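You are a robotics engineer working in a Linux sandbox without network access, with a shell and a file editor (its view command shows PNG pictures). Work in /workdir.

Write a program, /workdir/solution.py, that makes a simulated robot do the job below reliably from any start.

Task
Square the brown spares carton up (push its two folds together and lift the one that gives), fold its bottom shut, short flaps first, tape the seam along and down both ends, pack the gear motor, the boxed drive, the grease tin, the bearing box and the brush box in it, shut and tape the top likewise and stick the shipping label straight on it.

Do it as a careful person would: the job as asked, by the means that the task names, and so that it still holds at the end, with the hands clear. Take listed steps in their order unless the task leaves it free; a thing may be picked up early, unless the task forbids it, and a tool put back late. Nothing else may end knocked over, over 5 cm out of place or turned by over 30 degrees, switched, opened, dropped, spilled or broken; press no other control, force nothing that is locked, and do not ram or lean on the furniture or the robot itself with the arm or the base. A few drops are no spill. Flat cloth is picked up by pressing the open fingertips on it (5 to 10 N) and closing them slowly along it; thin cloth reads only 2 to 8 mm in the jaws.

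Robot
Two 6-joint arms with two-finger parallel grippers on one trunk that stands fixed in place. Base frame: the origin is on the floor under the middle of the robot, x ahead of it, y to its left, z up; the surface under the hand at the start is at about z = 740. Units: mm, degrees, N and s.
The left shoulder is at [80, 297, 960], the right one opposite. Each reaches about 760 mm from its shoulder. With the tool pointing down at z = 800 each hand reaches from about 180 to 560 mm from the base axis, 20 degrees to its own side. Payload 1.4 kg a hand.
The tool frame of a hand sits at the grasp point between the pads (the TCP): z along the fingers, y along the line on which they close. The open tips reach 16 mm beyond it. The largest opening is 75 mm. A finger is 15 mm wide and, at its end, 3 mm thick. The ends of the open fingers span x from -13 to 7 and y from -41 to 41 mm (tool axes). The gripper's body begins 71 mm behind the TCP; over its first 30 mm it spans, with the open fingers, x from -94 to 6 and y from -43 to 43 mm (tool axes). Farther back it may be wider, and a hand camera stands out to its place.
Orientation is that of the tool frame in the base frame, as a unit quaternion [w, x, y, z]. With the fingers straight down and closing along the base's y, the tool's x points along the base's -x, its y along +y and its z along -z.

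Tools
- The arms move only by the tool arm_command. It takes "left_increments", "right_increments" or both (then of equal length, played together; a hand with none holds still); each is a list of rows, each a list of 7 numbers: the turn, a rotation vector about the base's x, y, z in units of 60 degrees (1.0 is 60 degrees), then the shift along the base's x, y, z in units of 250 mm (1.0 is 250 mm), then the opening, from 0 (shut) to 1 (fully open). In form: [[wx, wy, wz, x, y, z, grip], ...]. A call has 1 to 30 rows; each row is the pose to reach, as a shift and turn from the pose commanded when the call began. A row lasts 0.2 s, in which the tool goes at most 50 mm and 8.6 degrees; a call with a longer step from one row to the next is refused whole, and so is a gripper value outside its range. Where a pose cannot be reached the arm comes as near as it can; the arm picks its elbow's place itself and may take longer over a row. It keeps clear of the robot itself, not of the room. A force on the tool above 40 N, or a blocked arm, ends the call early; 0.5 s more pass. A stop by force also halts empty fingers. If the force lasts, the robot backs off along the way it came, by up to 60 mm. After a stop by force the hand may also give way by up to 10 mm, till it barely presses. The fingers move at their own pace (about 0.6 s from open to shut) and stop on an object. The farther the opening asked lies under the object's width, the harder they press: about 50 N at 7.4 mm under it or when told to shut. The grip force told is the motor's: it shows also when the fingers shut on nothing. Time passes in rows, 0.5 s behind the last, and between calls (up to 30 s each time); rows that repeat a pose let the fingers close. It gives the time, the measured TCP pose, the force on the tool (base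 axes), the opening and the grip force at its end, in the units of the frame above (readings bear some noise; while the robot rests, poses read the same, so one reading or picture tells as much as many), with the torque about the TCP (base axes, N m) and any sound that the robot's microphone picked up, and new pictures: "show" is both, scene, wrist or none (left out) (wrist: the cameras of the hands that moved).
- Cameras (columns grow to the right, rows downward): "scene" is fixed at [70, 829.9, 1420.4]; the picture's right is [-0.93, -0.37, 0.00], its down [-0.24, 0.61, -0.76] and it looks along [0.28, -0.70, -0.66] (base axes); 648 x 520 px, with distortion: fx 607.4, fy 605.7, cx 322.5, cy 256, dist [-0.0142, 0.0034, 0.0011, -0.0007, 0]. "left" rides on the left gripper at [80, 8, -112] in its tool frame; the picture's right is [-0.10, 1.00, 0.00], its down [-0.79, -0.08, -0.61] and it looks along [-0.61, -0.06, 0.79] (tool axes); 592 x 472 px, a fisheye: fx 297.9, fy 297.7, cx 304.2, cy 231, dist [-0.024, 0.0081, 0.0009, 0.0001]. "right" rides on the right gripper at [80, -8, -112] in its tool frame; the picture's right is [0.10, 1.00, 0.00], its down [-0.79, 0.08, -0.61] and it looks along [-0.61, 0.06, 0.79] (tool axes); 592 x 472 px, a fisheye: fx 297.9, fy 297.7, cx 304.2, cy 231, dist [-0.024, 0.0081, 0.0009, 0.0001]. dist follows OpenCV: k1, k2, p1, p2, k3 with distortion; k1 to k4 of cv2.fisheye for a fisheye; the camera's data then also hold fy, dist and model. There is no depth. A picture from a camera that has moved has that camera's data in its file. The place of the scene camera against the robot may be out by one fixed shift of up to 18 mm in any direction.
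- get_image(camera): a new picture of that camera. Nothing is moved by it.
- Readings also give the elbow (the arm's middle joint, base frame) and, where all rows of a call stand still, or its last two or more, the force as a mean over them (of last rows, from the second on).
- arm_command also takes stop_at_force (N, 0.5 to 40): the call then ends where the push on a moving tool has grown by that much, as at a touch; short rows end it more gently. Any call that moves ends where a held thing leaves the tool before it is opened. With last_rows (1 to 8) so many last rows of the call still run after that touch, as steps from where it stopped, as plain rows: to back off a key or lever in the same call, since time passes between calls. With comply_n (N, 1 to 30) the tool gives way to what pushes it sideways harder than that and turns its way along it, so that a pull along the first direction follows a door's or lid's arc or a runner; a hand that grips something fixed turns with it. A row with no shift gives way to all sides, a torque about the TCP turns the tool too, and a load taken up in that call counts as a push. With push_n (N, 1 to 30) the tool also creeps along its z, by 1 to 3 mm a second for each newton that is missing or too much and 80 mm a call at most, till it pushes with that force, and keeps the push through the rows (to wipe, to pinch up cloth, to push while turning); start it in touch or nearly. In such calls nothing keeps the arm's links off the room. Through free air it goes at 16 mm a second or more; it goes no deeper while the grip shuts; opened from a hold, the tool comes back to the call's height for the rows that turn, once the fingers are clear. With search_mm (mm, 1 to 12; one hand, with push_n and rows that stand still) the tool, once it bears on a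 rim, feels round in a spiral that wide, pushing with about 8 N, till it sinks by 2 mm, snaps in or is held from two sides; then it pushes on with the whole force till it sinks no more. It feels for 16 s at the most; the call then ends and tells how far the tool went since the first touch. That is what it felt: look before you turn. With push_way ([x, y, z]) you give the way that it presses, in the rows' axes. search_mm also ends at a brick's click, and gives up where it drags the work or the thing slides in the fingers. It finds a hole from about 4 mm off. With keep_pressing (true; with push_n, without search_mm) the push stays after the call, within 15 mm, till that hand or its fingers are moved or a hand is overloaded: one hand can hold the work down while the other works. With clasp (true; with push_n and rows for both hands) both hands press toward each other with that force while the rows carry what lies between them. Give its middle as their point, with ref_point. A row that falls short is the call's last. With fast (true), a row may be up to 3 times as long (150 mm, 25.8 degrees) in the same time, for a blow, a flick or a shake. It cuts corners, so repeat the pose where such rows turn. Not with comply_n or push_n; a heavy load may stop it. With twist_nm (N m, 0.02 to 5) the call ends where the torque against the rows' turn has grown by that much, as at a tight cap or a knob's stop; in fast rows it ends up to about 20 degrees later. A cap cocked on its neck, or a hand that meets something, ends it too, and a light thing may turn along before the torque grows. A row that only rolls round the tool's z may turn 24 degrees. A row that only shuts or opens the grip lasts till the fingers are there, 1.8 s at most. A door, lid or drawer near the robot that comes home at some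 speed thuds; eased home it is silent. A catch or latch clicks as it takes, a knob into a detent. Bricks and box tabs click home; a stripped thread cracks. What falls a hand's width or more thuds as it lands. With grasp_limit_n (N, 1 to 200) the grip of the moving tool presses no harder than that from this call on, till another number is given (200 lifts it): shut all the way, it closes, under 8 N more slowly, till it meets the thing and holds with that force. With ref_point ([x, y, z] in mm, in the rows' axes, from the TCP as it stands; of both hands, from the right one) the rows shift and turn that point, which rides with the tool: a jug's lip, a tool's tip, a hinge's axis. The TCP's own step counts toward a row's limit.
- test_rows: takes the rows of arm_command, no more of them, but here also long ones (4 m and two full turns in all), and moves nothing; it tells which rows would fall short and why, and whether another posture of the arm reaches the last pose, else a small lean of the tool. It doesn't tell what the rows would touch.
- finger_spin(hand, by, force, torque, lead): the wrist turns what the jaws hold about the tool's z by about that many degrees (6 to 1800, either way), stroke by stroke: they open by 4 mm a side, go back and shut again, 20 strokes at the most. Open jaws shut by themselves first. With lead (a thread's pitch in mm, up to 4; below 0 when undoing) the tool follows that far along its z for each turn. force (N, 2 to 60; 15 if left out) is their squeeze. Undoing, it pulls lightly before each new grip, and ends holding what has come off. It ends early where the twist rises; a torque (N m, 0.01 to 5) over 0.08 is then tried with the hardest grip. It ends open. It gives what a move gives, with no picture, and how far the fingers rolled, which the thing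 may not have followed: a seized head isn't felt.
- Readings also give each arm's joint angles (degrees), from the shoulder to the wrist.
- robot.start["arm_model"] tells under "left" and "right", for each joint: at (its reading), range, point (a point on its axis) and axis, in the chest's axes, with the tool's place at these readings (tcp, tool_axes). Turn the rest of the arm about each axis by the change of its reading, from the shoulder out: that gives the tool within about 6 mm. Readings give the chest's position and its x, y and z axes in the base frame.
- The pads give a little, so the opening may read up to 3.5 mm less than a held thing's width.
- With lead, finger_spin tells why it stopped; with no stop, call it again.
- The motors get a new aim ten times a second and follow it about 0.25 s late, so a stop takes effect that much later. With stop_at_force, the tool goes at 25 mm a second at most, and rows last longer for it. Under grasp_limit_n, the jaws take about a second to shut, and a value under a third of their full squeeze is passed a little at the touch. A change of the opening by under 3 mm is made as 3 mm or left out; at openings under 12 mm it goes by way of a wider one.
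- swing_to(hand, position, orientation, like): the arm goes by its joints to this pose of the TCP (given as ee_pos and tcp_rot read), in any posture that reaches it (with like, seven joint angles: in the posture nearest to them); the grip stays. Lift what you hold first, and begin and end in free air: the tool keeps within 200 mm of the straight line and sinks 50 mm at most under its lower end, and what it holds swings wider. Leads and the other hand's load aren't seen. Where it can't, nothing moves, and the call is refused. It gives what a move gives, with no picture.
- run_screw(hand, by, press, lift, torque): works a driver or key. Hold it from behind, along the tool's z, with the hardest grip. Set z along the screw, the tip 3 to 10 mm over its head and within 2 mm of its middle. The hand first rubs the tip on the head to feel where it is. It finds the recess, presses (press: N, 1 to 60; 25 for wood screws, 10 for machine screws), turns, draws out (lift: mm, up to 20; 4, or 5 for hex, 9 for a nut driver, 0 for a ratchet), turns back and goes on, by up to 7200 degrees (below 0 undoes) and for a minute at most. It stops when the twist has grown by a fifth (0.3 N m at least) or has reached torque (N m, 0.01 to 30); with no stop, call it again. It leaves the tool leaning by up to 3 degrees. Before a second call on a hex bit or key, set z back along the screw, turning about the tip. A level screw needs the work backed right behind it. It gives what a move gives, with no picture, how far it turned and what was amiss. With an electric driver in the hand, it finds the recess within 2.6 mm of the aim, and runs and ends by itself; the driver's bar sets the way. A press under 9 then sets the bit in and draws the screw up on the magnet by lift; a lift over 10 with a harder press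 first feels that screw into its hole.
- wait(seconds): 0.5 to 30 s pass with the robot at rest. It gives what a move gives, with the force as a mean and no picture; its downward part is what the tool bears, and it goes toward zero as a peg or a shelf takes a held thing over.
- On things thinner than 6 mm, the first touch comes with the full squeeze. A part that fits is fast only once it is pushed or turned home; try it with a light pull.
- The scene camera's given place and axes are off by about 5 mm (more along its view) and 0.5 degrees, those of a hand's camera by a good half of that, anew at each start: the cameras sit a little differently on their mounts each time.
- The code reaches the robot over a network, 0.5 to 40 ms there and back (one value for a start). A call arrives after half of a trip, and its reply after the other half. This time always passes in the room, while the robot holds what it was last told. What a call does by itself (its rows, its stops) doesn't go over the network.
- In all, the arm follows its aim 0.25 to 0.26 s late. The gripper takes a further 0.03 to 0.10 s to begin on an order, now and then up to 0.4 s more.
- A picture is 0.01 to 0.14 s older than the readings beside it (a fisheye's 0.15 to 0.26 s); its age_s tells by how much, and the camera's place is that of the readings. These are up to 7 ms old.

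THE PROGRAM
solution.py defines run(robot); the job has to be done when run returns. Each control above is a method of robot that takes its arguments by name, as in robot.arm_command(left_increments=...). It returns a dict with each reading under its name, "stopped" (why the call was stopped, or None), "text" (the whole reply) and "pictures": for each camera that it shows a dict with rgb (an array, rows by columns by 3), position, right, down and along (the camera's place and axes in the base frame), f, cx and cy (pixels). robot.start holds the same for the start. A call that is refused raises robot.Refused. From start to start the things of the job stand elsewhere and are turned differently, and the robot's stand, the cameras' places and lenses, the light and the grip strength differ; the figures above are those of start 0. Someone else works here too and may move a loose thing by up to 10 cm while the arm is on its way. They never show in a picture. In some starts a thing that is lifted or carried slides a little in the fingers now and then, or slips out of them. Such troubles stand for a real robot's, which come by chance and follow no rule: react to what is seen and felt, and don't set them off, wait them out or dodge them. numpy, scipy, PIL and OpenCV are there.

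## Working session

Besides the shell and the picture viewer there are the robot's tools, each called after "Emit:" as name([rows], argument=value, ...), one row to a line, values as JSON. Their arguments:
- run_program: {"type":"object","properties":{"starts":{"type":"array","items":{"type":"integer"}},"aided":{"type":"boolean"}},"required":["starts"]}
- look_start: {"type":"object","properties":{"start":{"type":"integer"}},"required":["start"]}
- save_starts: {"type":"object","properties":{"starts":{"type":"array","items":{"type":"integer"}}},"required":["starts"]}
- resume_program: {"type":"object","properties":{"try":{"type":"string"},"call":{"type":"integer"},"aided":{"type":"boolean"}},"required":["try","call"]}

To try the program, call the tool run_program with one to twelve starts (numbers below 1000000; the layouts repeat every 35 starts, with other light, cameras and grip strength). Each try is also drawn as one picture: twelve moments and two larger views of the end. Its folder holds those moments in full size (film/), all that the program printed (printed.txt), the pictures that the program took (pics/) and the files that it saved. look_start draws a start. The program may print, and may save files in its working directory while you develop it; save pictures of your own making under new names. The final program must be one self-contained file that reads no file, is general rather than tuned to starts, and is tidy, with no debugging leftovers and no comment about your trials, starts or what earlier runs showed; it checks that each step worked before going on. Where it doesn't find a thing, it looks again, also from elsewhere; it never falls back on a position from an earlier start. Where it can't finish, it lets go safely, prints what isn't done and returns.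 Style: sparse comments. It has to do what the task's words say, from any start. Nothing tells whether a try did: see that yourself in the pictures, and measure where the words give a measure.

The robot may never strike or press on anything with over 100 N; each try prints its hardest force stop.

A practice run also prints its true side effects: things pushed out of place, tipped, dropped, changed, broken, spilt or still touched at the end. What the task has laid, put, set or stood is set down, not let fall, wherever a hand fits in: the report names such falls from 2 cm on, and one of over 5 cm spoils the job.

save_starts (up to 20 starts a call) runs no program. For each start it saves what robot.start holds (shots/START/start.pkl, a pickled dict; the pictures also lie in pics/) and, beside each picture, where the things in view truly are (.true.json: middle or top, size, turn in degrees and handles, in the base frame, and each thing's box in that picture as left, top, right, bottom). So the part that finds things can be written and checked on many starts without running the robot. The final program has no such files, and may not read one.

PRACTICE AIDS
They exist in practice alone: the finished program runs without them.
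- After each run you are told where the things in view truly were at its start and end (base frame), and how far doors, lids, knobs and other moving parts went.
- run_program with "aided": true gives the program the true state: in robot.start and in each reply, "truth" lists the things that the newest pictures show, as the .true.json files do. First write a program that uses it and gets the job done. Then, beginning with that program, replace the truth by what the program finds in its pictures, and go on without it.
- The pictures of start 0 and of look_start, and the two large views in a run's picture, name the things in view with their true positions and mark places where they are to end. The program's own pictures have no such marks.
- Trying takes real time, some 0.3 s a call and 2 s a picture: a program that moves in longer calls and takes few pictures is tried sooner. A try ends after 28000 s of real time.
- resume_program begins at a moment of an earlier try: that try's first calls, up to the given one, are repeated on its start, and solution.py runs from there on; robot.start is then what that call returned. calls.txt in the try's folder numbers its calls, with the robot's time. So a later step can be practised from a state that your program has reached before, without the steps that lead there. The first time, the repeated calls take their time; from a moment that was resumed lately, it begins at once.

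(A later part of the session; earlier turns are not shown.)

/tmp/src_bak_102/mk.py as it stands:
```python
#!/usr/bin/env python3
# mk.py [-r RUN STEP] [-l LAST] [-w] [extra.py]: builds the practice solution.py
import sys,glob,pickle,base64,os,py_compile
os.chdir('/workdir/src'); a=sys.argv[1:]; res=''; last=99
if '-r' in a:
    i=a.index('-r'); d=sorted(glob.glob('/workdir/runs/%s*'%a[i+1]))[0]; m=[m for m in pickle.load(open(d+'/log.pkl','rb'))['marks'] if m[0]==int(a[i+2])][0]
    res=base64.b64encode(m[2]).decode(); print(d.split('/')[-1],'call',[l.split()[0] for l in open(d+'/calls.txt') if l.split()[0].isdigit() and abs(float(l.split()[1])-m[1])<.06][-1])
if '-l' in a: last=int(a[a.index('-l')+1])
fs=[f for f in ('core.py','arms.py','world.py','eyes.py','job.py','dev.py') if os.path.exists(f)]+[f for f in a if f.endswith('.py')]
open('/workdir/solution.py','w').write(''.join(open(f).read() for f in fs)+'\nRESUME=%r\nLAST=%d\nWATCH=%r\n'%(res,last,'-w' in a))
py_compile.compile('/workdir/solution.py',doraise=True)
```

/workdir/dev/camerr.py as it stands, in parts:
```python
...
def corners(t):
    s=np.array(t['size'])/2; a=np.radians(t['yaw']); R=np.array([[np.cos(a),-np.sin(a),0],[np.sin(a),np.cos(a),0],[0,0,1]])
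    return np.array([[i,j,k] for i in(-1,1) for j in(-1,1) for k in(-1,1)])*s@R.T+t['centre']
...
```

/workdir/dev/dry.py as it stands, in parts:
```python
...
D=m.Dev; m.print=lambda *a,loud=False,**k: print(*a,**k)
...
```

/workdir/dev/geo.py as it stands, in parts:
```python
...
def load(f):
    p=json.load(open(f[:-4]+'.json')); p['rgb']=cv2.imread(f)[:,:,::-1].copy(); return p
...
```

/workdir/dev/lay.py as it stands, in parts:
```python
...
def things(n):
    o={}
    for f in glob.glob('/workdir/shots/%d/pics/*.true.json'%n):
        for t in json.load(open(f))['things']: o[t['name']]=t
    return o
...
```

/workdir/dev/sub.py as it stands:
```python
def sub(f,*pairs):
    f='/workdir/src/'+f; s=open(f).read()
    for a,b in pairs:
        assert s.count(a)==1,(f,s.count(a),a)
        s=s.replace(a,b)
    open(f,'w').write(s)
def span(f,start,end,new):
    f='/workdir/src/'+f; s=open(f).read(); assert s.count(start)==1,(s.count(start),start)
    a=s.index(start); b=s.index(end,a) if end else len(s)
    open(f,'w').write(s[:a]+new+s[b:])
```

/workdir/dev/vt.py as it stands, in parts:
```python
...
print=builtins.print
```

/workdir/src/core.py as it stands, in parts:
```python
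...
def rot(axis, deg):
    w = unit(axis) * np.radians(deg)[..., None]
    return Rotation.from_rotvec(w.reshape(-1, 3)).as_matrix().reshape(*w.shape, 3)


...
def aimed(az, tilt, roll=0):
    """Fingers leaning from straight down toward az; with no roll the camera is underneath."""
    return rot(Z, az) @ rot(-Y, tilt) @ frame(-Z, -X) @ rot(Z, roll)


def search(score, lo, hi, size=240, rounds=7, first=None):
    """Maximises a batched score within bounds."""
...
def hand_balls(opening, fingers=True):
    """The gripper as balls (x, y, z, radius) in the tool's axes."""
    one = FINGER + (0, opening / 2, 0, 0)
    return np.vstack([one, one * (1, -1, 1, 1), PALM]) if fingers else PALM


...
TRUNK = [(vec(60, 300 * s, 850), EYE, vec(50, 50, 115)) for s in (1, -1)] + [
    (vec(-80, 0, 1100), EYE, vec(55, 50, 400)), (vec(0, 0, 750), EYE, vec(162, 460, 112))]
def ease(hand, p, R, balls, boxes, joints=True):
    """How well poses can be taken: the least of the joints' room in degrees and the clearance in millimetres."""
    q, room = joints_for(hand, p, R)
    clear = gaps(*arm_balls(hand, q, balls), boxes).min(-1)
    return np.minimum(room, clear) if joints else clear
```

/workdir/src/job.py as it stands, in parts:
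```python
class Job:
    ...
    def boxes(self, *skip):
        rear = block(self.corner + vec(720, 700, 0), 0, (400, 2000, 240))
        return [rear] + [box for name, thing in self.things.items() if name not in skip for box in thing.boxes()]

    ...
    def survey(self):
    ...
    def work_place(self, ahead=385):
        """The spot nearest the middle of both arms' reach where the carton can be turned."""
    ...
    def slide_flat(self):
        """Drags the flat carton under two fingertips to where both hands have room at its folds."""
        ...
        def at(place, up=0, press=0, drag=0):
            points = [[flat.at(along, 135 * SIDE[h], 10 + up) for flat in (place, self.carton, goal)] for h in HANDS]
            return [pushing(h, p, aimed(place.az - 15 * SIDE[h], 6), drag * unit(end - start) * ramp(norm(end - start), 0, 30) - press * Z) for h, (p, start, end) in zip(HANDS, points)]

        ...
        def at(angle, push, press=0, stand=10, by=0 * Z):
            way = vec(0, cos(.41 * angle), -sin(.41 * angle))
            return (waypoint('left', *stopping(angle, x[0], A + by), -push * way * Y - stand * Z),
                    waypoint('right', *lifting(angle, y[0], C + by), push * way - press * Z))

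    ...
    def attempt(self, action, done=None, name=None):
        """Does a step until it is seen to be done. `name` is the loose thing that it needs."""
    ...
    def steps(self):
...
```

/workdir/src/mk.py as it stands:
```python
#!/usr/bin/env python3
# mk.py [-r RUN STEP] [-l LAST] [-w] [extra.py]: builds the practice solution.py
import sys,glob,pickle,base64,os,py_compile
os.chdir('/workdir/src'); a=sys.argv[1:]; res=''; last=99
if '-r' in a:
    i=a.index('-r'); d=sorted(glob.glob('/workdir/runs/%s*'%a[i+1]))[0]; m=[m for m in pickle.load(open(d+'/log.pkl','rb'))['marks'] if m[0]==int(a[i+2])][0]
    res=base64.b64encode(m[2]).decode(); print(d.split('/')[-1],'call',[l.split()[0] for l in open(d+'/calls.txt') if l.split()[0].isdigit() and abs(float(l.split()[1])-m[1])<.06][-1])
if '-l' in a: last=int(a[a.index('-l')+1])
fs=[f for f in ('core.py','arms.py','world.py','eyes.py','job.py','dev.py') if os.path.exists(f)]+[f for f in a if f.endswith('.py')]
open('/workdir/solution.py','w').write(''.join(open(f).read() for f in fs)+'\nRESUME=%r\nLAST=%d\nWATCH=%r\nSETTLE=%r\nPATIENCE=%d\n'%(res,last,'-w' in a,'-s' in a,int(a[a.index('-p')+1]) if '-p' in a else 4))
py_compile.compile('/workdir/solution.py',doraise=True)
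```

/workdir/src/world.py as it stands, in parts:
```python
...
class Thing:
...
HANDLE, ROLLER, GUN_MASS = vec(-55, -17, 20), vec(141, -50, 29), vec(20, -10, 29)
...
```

View /tmp/m.png

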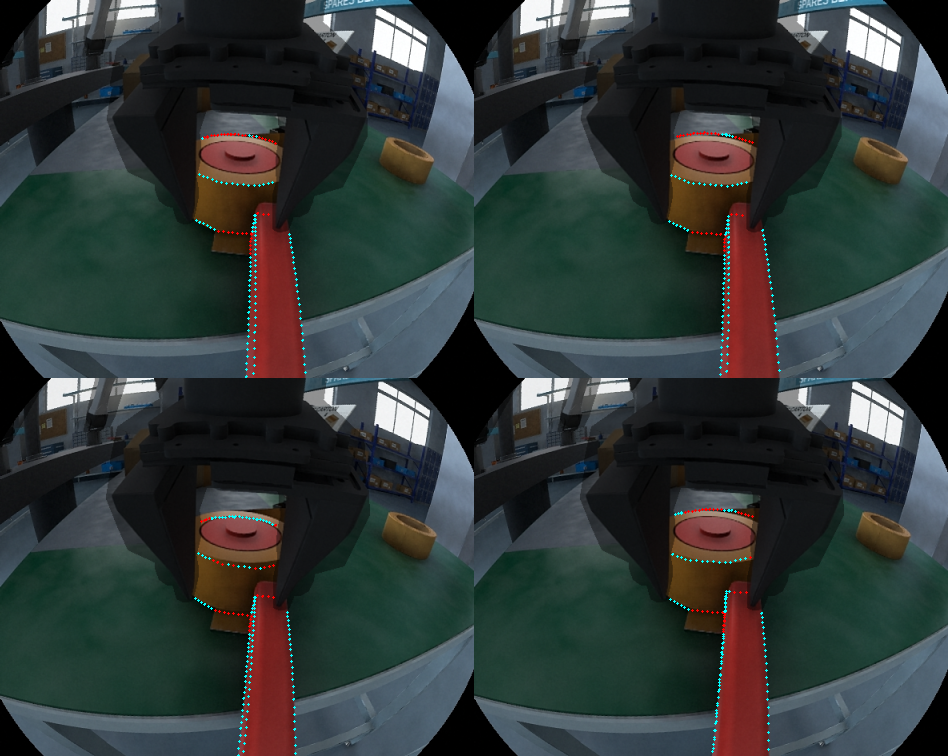

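```bash
cd /workdir; sed -n 118,152p src/core.py; grep -n "def ease" -A12 src/core.py; cat > /tmp/a.py <<'E'
exec(open('/workdir/dev/vt.py').read())
def room(gun,flip,lean,side,up):
    R=rot(Z,gun.az)@rot(X,side)@aimed(180*flip,lean)
    p=gun.at(*HANDLE)+0*R[...,2]
    body=[b for b in gun.boxes()[1:]]
    return np.minimum(ease('right',p,R,hand_balls(52),TRUNK+body),ease('right',p-up*R[...,2],R,hand_balls(52),TRUNK+body))
g=Thing('tape gun',(514,-540),76)
L=np.arange(-60,61,10.)
for flip in (0,1):
  for side in (-20,-10,0,10,20): print(flip,side,np.round(room(g,flip,L,side+0*L,70)))
print('coverage')
F,Ln,Sd=(a.ravel() for a in np.meshgrid([0,1],np.arange(-50,51,10.),[-20,-10,0,10,20.]))
for x,y in ((350,-550),(450,-550),(520,-520),(400,-350),(550,-350),(450,-150),(560,-150)):
    out=[]
    for az in range(-180,180,30):
        r=room(Thing('tape gun',(x,y),az),F,Ln,Sd,70); old=r[(F==0)&(Ln>=20)&(Sd==0)].max()
        out.append('%3d/%3d/%3d'%(max(old,-99),max(r[Sd==0].max(),-99),max(r.max(),-99)))
    print(x,y,*out)
E
python3 /tmp/a.py
```

```text
    az = azimuth(w)
    e = heading(az)
    pitch = wrap(np.degrees(np.arctan2(dot(z, e), z[..., 2])) - 135) + 135
    r, h = dot(w, e) - 20 - 74 * sin(pitch), w[..., 2] - 74 * cos(pitch)
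    c = (r * r + h * h - 264 ** 2 - 252.25 ** 2) / (2 * 264 * 252.25)
    bend = np.degrees(np.arccos(np.clip(c, -1, 1)))
    q2 = np.degrees(np.arctan2(r, h) - np.arctan2(252.25 * sin(bend), 264 + 252.25 * cos(bend)))
    out = np.degrees(np.arcsin(np.clip(dot(z, heading(az + 90)), -1, 1)))
    x0 = cos(pitch)[..., None] * e - sin(pitch)[..., None] * Z
    roll = np.degrees(np.arctan2(dot(x, np.cross(z, x0)), dot(x, x0)))
    q = vec(-s * az, q2, bend + 13.76, pitch - q2 - bend - 13.76, 90 + s * out, -s * roll)
    return q, joint_room(q) - 100 * np.maximum(c - 1, 0)


def chain(hand, q):
    """Tool pose, and the six joints' points and axes, at the joint angles q."""
    s = SIDE[hand]
    q1, q2, q3, q4, q5, q6 = np.moveaxis(q, -1, 0)[..., None]
    e, n = heading(-s * q1[..., 0]), heading(90 - s * q1[..., 0])

    def way(t):
        return sin(t) * e + cos(t) * Z

    pitch = q2 + q3 + q4
    base = vec(60, 300 * s, 960) + 0 * e
    shoulder = base + 20 * e
    elbow = shoulder + 264 * way(q2)
    wrist = elbow + 252.25 * way(q2 + q3 - 13.76)
    w, x0 = wrist + 74 * way(pitch), way(pitch + 90)
    z = sin(q5) * way(pitch) - s * cos(q5) * n
    R = frame(z, cos(q6) * x0 - s * sin(q6) * np.cross(z, x0))
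    points = np.stack([base, shoulder, elbow, wrist, w, w], -2)
    return w + 44 * R[..., 0] + 166.3 * z, R, points, np.stack([-s * Z + 0 * e, n, n, n, -s * x0, -s * z], -2)


222:def ease(hand, p, R, balls, boxes, joints=True):
223-    """How well poses can be taken: the least of the joints' room in degrees and the clearance in millimetres."""
224-    q, room = joints_for(hand, p, R)
225-    clear = gaps(*arm_balls(hand, q, balls), boxes).min(-1)
226-    return np.minimum(room, clear) if joints else clear
0 -20 [ -53.  -36.  -40.  -38.  -37.  -30.  -25.  -19.  -13.   -8.  -30.  -75. -125.]
0 -10 [ -52.  -36.  -38.  -38.  -38.  -29.  -24.  -18.  -12.  -24.  -57.  -95. -138.]
0 0 [ -52.  -39.  -37.  -35.  -32.  -26.  -18.  -25.  -44.  -68.  -96. -127. -162.]
0 10 [ -52.  -40.  -39.  -39.  -32.  -42.  -57.  -73.  -92. -114. -137. -163. -191.]
0 20 [ -49.  -51.  -57.  -67.  -79.  -92. -107. -124. -142. -160. -180. -200. -221.]
1 -20 [-158. -109.  -65.  -32.   -1.   13.   18.    9.   -1.   -7.  -23.  -40.  -29.]
1 -10 [-173. -132.  -94.  -61.  -36.  -14.    7.   10.    1.   -7.  -23.  -40.  -27.]
1 0 [-190. -157. -127.  -98.  -72.  -52.  -34.  -19.   -7.   -4.  -24.  -40.  -27.]
1 10 [-208. -184. -160. -138. -116.  -97.  -78.  -62.  -49.  -38.  -30.  -36.  -27.]
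1 20 [-227. -211. -194. -178. -162. -145. -129. -114.  -99.  -86.  -74.  -65.  -59.]
coverage
350 -550 -32/ 17/ 17  -6/ 17/ 17   5/ 17/ 17   8/ 10/ 11   8/  8/  8  -5/ -5/ -3   8/  8/  8   8/ 17/ 17  -3/ 17/ 17 -22/ 17/ 17 -45/ 17/ 17 -55/ 17/ 17
450 -550 -65/ 11/ 13 -11/ 11/ 17   4/ 17/ 17   8/ 12/ 13   8/  8/  8   8/  8/  8   8/  8/  8   8/ 15/ 15   0/ 14/ 17 -33/ 11/ 17 -82/  7/  9 -99/  8/  8
520 -520 -99/  3/  8 -56/  3/ 15  -5/ 11/ 17   8/ 15/ 15   8/  8/  8   8/  8/  8   8/  8/  8   8/ 11/ 11 -10/ -6/ 17 -59/  2/ 14 -99/  1/  6 -99/  3/  3
400 -350 -57/ 17/ 17 -35/ 17/ 17  -9/ 17/ 17   1/ 17/ 17   8/ 13/ 13   0/  0/  2   0/  0/  0   8/  8/  8   7/ 17/ 17  -2/ 17/ 17 -20/ 17/ 17 -43/ 17/ 17
550 -350 -99/  3/  8 -83/  3/ 13 -22/ 11/ 17   5/ 17/ 17   8/ 10/ 11   8/  8/  8   8/  8/  8   8/  8/  8   8/ 15/ 15 -13/  4/ 17 -63/  3/ 12 -99/  3/  7
450 -150 -52/ 11/ 16 -64/ 11/ 13 -33/ 15/ 17  -6/ 17/ 17   5/ 17/ 17   8/ 10/ 11   5/  5/  5   8/  8/  8   8/  8/  8   8/ 17/ 17   0/ 17/ 17 -20/ 13/ 17
560 -150 -99/ -3/  1 -99/  0/  8 -93/  3/ 13 -31/  3/ 17   8/ 15/ 17   8/  8/  8   8/  8/  8   8/  8/  8   8/  8/  8   5/  6/ 17 -49/ -3/ 17 -99/ -3/  8
```

```bash
cd /workdir; cat dev/dry.py dev/dryall.sh dev/drypatch.py | cut -c1-260; for s in 15 25; do grep -n "slide\|corner\|square\|opened" runs/106_start$s/log.txt | cut -c1-200 | head -8; done
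```

```text
# dry run with an ideal robot; the carton is where the program believes it. dry.py START...
import os; os.environ['OMP_NUM_THREADS']=os.environ['OPENBLAS_NUM_THREADS']='1'
import sys,pickle,json,glob,time,numpy as np,importlib.util
from scipy.spatial.transform import Rotation as Rot
import types; m=types.ModuleType('sol'); sys.modules['sol']=m; exec(compile(open('/workdir/solution.py').read().replace('*tips())) > 14','*tips())) > -999'),'/workdir/solution.py','exec'),m.__dict__)
def truth(n):
    o={}
    for f in glob.glob('/workdir/shots/%d/pics/*.true.json'%n):
        for t in json.load(open(f))['things']: o[t['name']]=t
    f='/workdir/data/survey%d.pkl'%n
    if os.path.exists(f):
        for s in pickle.load(open(f,'rb')):
            for t in s['truth']: o[t['name']]=t
    if 'label feeder' not in o:
        l=o['shipping label']; o['label feeder']=dict(l,name='label feeder',centre=list(np.array(l['centre'])+26*m.heading(l['yaw']+90)))
    if 'brown spares carton' not in o:
        l=o['brown spares carton inside top']; o['brown spares carton']=dict(l,name='brown spares carton',centre=list(np.array(l['centre'])+45*m.heading(l['yaw']+90)))
    if 'red tape gun' not in o:
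        c=o['brown spares carton']; print('gun guessed'); o['red tape gun']=dict(name='red tape gun',centre=[c['centre'][0]+60,c['centre'][1]-390,0],yaw=10)
    return list(o.values())
class R:
    Refused=RuntimeError
    def __init__(s,n):
        s.start=pickle.load(open('/workdir/shots/%d/start.pkl'%n,'rb')); s.s=dict(s.start); s.s.update(text='',stopped=None,truth=truth(n)); s.low={}; s.n=n
        s.s['pictures']={k:dict(rgb=np.zeros((4,4,3),'u1')) for k in ('scene','left','right')}
    def arm_command(s,**k):
        for h in('left','right'):
            r=k.get(h+'_increments')
            if r:
                A=np.vstack([np.zeros(7),r]); assert len(r)<=30
                assert np.linalg.norm(np.diff(A[:,3:6],axis=0),axis=1).max()*250<=50
                q=s.s[h+'_tcp_rot']; Q=Rot.from_rotvec(np.radians(60)*A[:,:3])*Rot.from_quat([*q[1:],q[0]]); P=np.array(s.s[h+'_ee_pos'])+250*A[:,3:6]
                assert np.degrees((Q[1:]*Q[:-1].inv()).magnitude()).max()<=8.6
                J,room=m.joints_for(h,P,Q.as_matrix()); i=room.argmin(); key=(m.LOG['step'],h)
                if room[i]<2 and room[i]<s.low.get(key,(99,))[0]: s.low[key]=(round(room[i]),P[i].round(),J[i].round())
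                Q=Q[-1].as_quat(); s.s[h+'_tcp_rot']=[Q[3],*Q[:3]]; s.s[h+'_ee_pos']=list(P[-1]); s.s[h+'_opening']=max(75*r[-1][6],getattr(s,'held',2.7)); n=len(A)
        s.s['time_s']+=n*.2+.3
        return dict(s.s)
    def get_image(s,camera): return dict(s.s)
    def wait(s,seconds): s.s['time_s']+=seconds; return dict(s.s)
D=m.Dev; m.print=lambda *a,loud=False,**k: print(*a,**k)
m.WATCH=False; m.RESUME=''
if os.path.exists('/workdir/dev/drypatch.py'): exec(open('/workdir/dev/drypatch.py').read())
os.chdir('/tmp')
for n in map(int,sys.argv[1:]):
    print('== start',n); t=time.time(); r=R(n); m.LOG.update(shots=[],marks=[]); m.run(r)
    for k,v in r.low.items(): print('  !! REACH',k,*v)
    print('  sim %.0f s, cpu %.0f s'%(r.s['time_s'],time.time()-t))
#!/bin/bash
# dryall.sh [starts]: dry runs on two cores into /tmp/dry/N.txt
mkdir -p /tmp/dry; cd /workdir
echo ${@:-$(seq 0 34)} | tr ' ' '\n' | xargs -P2 -I{} sh -c 'python3 dev/dry.py {} > /tmp/dry/{}.txt 2>&1'
D.views=lambda j,*h:[None]*len(h)
D.spot=lambda j,*a:True
D.update_carton=lambda j,v:True
D.roller_miss=lambda j,r:m.vec(0,0,0)
m.is_taped=lambda v,c:m.LOG['step'].startswith('tape')
m.is_labelled=lambda v,c:'label' in m.LOG['step']
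m.SETTLE=False
def _upd(j,v): j.guesses=[]; return True
D.update_carton=_upd
def _survey(j):
    t=m.merged([j.arms.robot.s]); f=m.true_flat(t) if any(k.endswith('wall') for k in t) else None
    if f is None or 'carton' in t: c=t['carton']; az=c['yaw']+90; f=m.Thing('flat carton',m.vec(*c['centre'])-80*m.heading(az+90),az)
    j.things={k:m.true_thing(k,t[k]) for k in m.GOODS+('tape gun','label feeder') if k in t}; j.things['carton']=f
    n=j.arms.robot.n; C=json.load(open('/workdir/data/corners.json'))
    j.corner=m.vec(*C.get(str(n),(f.at(0,80)[0]-170,f.at(0,80)[1]-800)),740)
    j.arms.travel({h:(m.vec(290,290*m.SIDE[h],1040),m.aimed(-15*m.SIDE[h],25),0) for h in m.HANDS},[])
D.survey=_survey
_grip=m.DevArms.grip
def grip(a,hand,g,**k):
    import inspect
    v=_grip(a,hand,g,**k); f=inspect.stack()[1]
    return 22 if f.function=='take_gun' else f.frame.f_locals['plan']['span'] if f.function=='carry' else v
m.DevArms.grip=grip
2:  corner [ 236. -692.] flat(-12,-2,-1) tape(-17,-3,0) labe(-4,-6,-2) boxe(-5,2,-1) bear(-3,0,-1) brus(-5,-2,1) grea(-23,-4,0) gear(-24,-1,0)
3:[1] square the carton t=4
4:  slide [385.4 153.2   3.7  21.8  -5.5  25.7 -13.6] -19.8 from [417.5 -18.2] 14.8
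11:  square [19.3 -7.8] 6.3 [16.7 -5. ] 15.0
13:  opened 8 340.0 45.2
2:  corner [ 188. -732.] flat(-7,5,1) tape(-4,8,3) labe(-11,8,0) boxe(-9,8,0) bear(-9,5,2) brus(-9,6,0) grea(-3,9,0) gear(2,2,0)
3:[1] square the carton t=5
4:  slide [328.7 195.4   6.1  -0.6  -5.4  30.1   3.9] -14.7 from [360.  -48.5] 2.6
11:  square [ 1.9 -6.2] 13.5 [19. -5.] 15.0
13:  opened 8 394.4 72.5
19:AGAIN t=91 square the carton the carton is not as it should be ['square:1149', 'see_carton:1017']
23:AGAIN t=106 square the carton the carton is not as it should be ['look_again:1800', 'see_carton:1017']
27:AGAIN t=120 square the carton the carton is not as it should be ['look_again:1800', 'see_carton:1017']
```

```bash
cd /workdir; cat > dev/top.py <<'E'
# top.py STARTS : top views of layouts with the goal of slide_flat (dry)
import sys; A=sys.argv[1:]; sys.argv=sys.argv[:1]
exec(open('/workdir/dev/dry.py').read()); import cv2
def plot(job,extra=(),label=''):
    im=np.full((200,400,3),255,'u1'); P=lambda p:np.int32(np.stack([200-p[...,1]/4,215-p[...,0]/4],-1))
    def box(b,col):
        c,Rm,h=b; cv2.polylines(im,[P(c+(np.array([(1,1,0),(1,-1,0),(-1,-1,0),(-1,1,0)])*h)@Rm.T)],True,col,1)
    cv2.polylines(im,[P(job.corner+np.array([(600,0,0),(0,0,0),(0,1500,0)]))],False,(0,160,0),1)
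    for k,t in job.things.items():
        for b in t.boxes(): box(b,(0,0,255) if 'gun' in k else (0,110,170) if k=='carton' else (0,0,0))
    for t,col in extra:
        for b in t.boxes(): box(b,col)
    cv2.circle(im,tuple(P(job.work_place())),41,(200,200,200)); cv2.putText(im,label,(3,12),0,.4,(0,0,0)); im[:,0]=0; im[0]=0
    return im
ims=[]
class Stop(Exception): pass
for n in map(int,A):
    r=R(n); job=D(r); job.survey(); notes=[]; job.note=lambda *a:notes.append(a); before=dict(job.things); 
    try:
        for name,*step in job.steps()[1:]:
            if name.startswith('square'): job.slide_flat(); break
            job.attempt(*step)
    except m.Failed as e: print(n,e)
    after=job.things; job.things=before; s=[a for a in notes if a[0]=='slide'][0]
    print(n,len(before),*[' '.join(str(np.round(x,1)) if not isinstance(x,str) else x for x in a) for a in notes if a[0] in('slide','park')])
    ims.append(plot(job,[(m.Thing('flat carton',s[1],s[1][2]),(255,0,0))]+[(after['tape gun'],(255,0,255))]*(after['tape gun'] is not before['tape gun']),'%d %.0f'%(n,s[2])))
while len(ims)%4: ims.append(ims[0]*0)
cv2.imwrite('/tmp/m.png',np.vstack([np.hstack(ims[i:i+4]) for i in range(0,len(ims),4)]))
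E
cd src; ./mk.py >/dev/null; cd ..; time python3 dev/top.py $(seq 0 34)
```

```text
0 8 slide [321.2  62.6  -0.    7.8   8.1   8.   -5.3] -5.8 from [322.6   9.7] 12.0
1 8 slide [385.6  40.6  -0.2   8.2  -4.4   8.   -7.2] -1.2 from [396.6 -13.8] 4.0
2 8 slide [455.2 104.9 -12.4   8.2  -1.6  29.8  -5.5] -16.5 from [497.  135.4] -19.0Traceback (most recent call last):
  File "/workdir/dev/top.py", line 18, in <module>
    r=R(n); job=D(r); job.survey(); notes=[]; job.note=lambda *a:notes.append(a); before=dict(job.things);
  File "<string>", line 24, in __init__
  File "<string>", line 17, in truth
KeyError: 'brown spares carton inside top'

real	0m1.658s
user	0m1.526s
sys	0m0.100s
```

View /tmp/m.png

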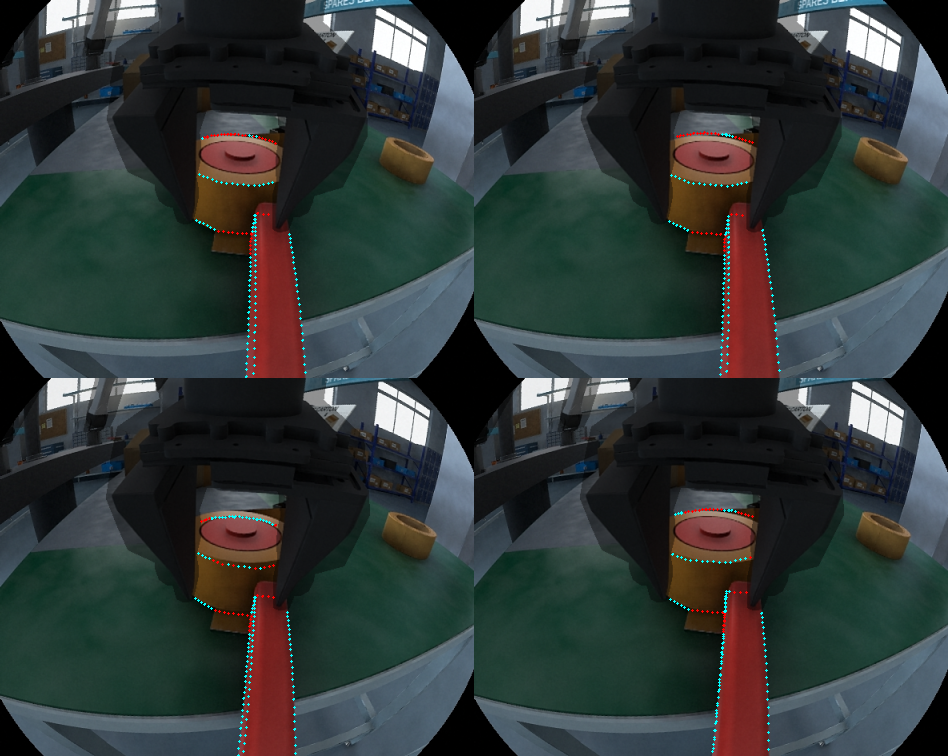

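```bash
cd /workdir; ls data/survey* | sed 's/.*survey//; s/.pkl//' | sort -n | tr '\n' ' '; cat data/corners.json; python3 - <<'E'
import pickle,glob,json,re
C=json.load(open('/workdir/data/corners.json'))
for f in sorted(glob.glob('/workdir/runs/1*/log.txt'))+sorted(glob.glob('/workdir/runs/09*/log.txt')):
    m=re.search(r'corner \[ *(\S+) +(\S+?)\]',open(f).read())
    if m: C[str(int(f.split('start')[1].split('/')[0])%35)]=[float(m[1]),float(m[2])]
json.dump(C,open('/workdir/data/corners.json','w')); print(sorted(map(int,C)))
E
python3 dev/top.py 0 1 2 4 6 8 10 12 $(seq 14 25) 2>&1 | tail -22
```

```text
0 1 2 3 4 6 7 8 9 10 11 12 13 14 15 16 17 18 19 20 21 22 23 24 25 {"0": [200, -640], "1": [250, -688], "2": [350, -536], "3": [300, -584], "4": [300, -692], "6": [200, -676], "7": [200, -740], "8": [350, -688], "9": [350, -584], "10": [300, -648], "11": [250, -644], "12": [300, -684]}[0, 1, 2, 3, 4, 6, 7, 8, 9, 10, 11, 12, 13, 14, 15, 16, 17, 18, 19, 20, 21, 22, 23, 24, 25]
0 8 slide [344.6  71.   -4.1   7.9   7.2   8.8 -11.3] -6.1 from [322.6   9.7] 12.0
1 8 slide [385.6  40.6  -0.2   8.2  -4.4   8.   -7.2] -1.2 from [396.6 -13.8] 4.0
2 8 slide [455.2 104.9 -12.4   8.2  -1.6  29.8  -5.5] -16.5 from [497.  135.4] -19.0
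4 8 slide [405.6   1.6  -3.6   8.5  -4.6  11.1 -17.8] -3.6 from [485.   0.] 0.0
6 8 slide [324.5 -11.    2.1  10.3  -1.4  17.7  -8.3] -36.6 from [385.   0.] 0.0
8 8 slide [455.  -31.7   9.8  10.3 -27.   24.5  -7.3] -11.8 from [519.3 -19.6] 23.0
10 8 slide [405.6  31.1   5.4  14.  -17.1  27.8  -5.6] -8.9 from [485.  50.] 0.0
Traceback (most recent call last):
  File "/workdir/dev/top.py", line 18, in <module>
    r=R(n); job=D(r); job.survey(); notes=[]; job.note=lambda *a:notes.append(a); before=dict(job.things);
  File "<string>", line 24, in __init__
  File "<string>", line 17, in truth
KeyError: 'brown spares carton inside top'
```

View /tmp/m.png

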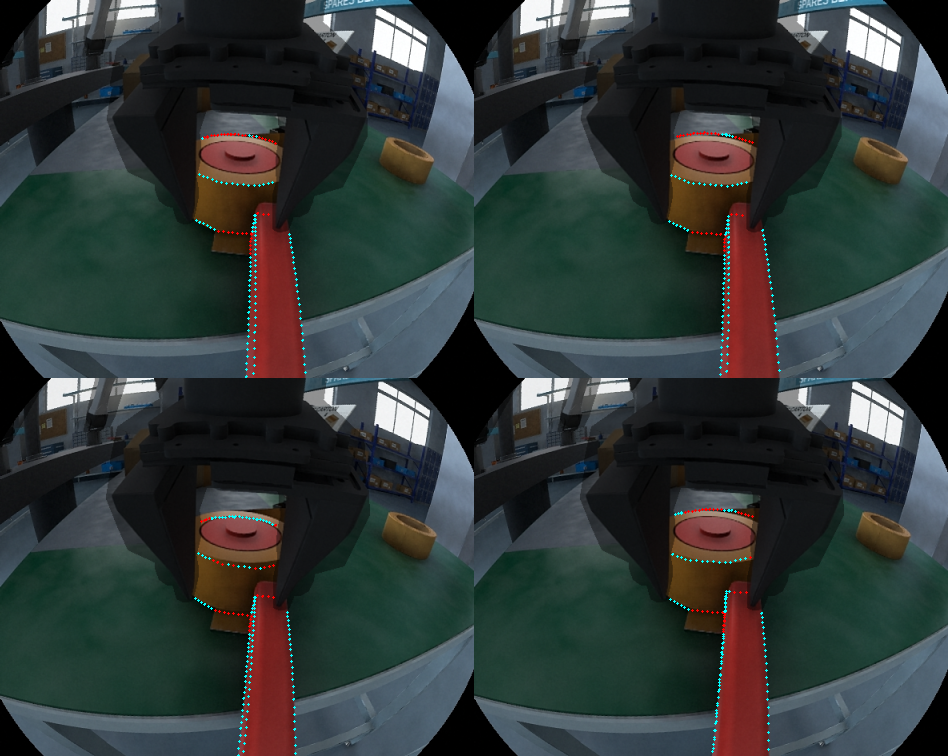

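```bash
cd /workdir; rm /tmp/m.png; python3 - <<'E'
exec(open('/workdir/dev/sub.py').read())
s=open('/workdir/dev/dry.py').read()
s=s.replace("if 'brown spares carton' not in o:","if 'brown spares carton' not in o and 'brown spares carton inside top' in o:")
open('/workdir/dev/dry.py','w').write(s)
E
python3 dev/top.py 0 1 2 3 4 6 7 8 9 10 11 12 $(seq 14 25) 2>&1 | tail -24 | cut -c1-110; ls /tmp/m.png
```

```text
1 8 slide [385.6  40.6  -0.2   8.2  -4.4   8.   -7.2] -1.2 from [396.6 -13.8] 4.0
2 8 slide [455.2 104.9 -12.4   8.2  -1.6  29.8  -5.5] -16.5 from [497.  135.4] -19.0
3 8 slide [406.6  89.9  -0.    7.9  -4.8  20.8  -3.6] -5.6 from [485.  99.] -0.0
4 8 slide [405.6   1.6  -3.6   8.5  -4.6  11.1 -17.8] -3.6 from [485.   0.] 0.0
6 8 slide [324.5 -11.    2.1  10.3  -1.4  17.7  -8.3] -36.6 from [385.   0.] 0.0
7 8 slide [353.6 -50.8   0.    8.   -6.7  12.7  -9.3] -4.1 from [316.8 -62.9] -3.0
8 8 slide [455.  -31.7   9.8  10.3 -27.   24.5  -7.3] -11.8 from [519.3 -19.6] 23.0
9 8 slide [455.4  81.7   4.4  38.5  -9.4  20.8 -20.1] -16.4 from [535. 100.] 0.0
10 8 slide [405.6  31.1   5.4  14.  -17.1  27.8  -5.6] -8.9 from [485.  50.] 0.0
11 8 slide [405.   28.4  -0.8   5.9   3.   18.5 -26.1] -7.5 from [471.   41.1] 13.0
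12 8 slide [405.8  -7.8   4.3  17.6  -8.2  22.  -27.1] -9.1 from [507.4 -12.3] -9.7
14 8 slide [401.8  17.5 -12.3   8.   -5.2  11.    8.6] -5.0 from [515.4  -0.6] 14.0
15 8 slide [369.  -10.9 -30.    8.6  -5.4  -5.    6.5] -13.3 from [429.1 -15.9] 16.0
16 8 slide [365.3  40.2   1.3   9.7  -6.3  21.2 -16.4] -6.2 from [435.  50.] 0.0
17 8 slide [300.8  53.8 -12.1  15.4 -26.5  -5.    8.8] -25.8 from [385.  50.] 0.0
18 8 slide [456.2  94.4  -0.    2.3   9.5  34.2 -11. ] -14.9 from [496.3  82.5] 11.0
19 8 slide [384.3  94.5  -4.5   8.1  -8.6  13.1  -8.1] -4.3 from [466.4  93.2] 32.0
20 8 slide [357.2  33.6  -0.4   5.6   3.2   7.9  -5.1] -3.4 from [435.   0.] 0.0
21 8 slide [379.9  45.9  -1.2   7.5  -5.1  25.5  -3.8] -5.1 from [435.  50.] 0.0
22 8 slide [455.8 137.7   1.7   1.7  -6.1  32.7 -18.6] -14.2 from [535. 150.] 0.0
23 8 slide [441.2 -38.9   4.4  13.6 -29.2  12.2  -6. ] -8.7 from [496.7 -50.4] 7.0
gun guessed
24 8 slide [453.1  -5.6   1.9  16.1 -30.   21.6 -16.2] -11.9 from [489.  -11.9] 13.0
25 8 slide [339.7 192.8   4.8   4.5  -3.8  30.8   0.4] -12.8 from [366.8 -54. ] 2.0
/tmp/m.png
```

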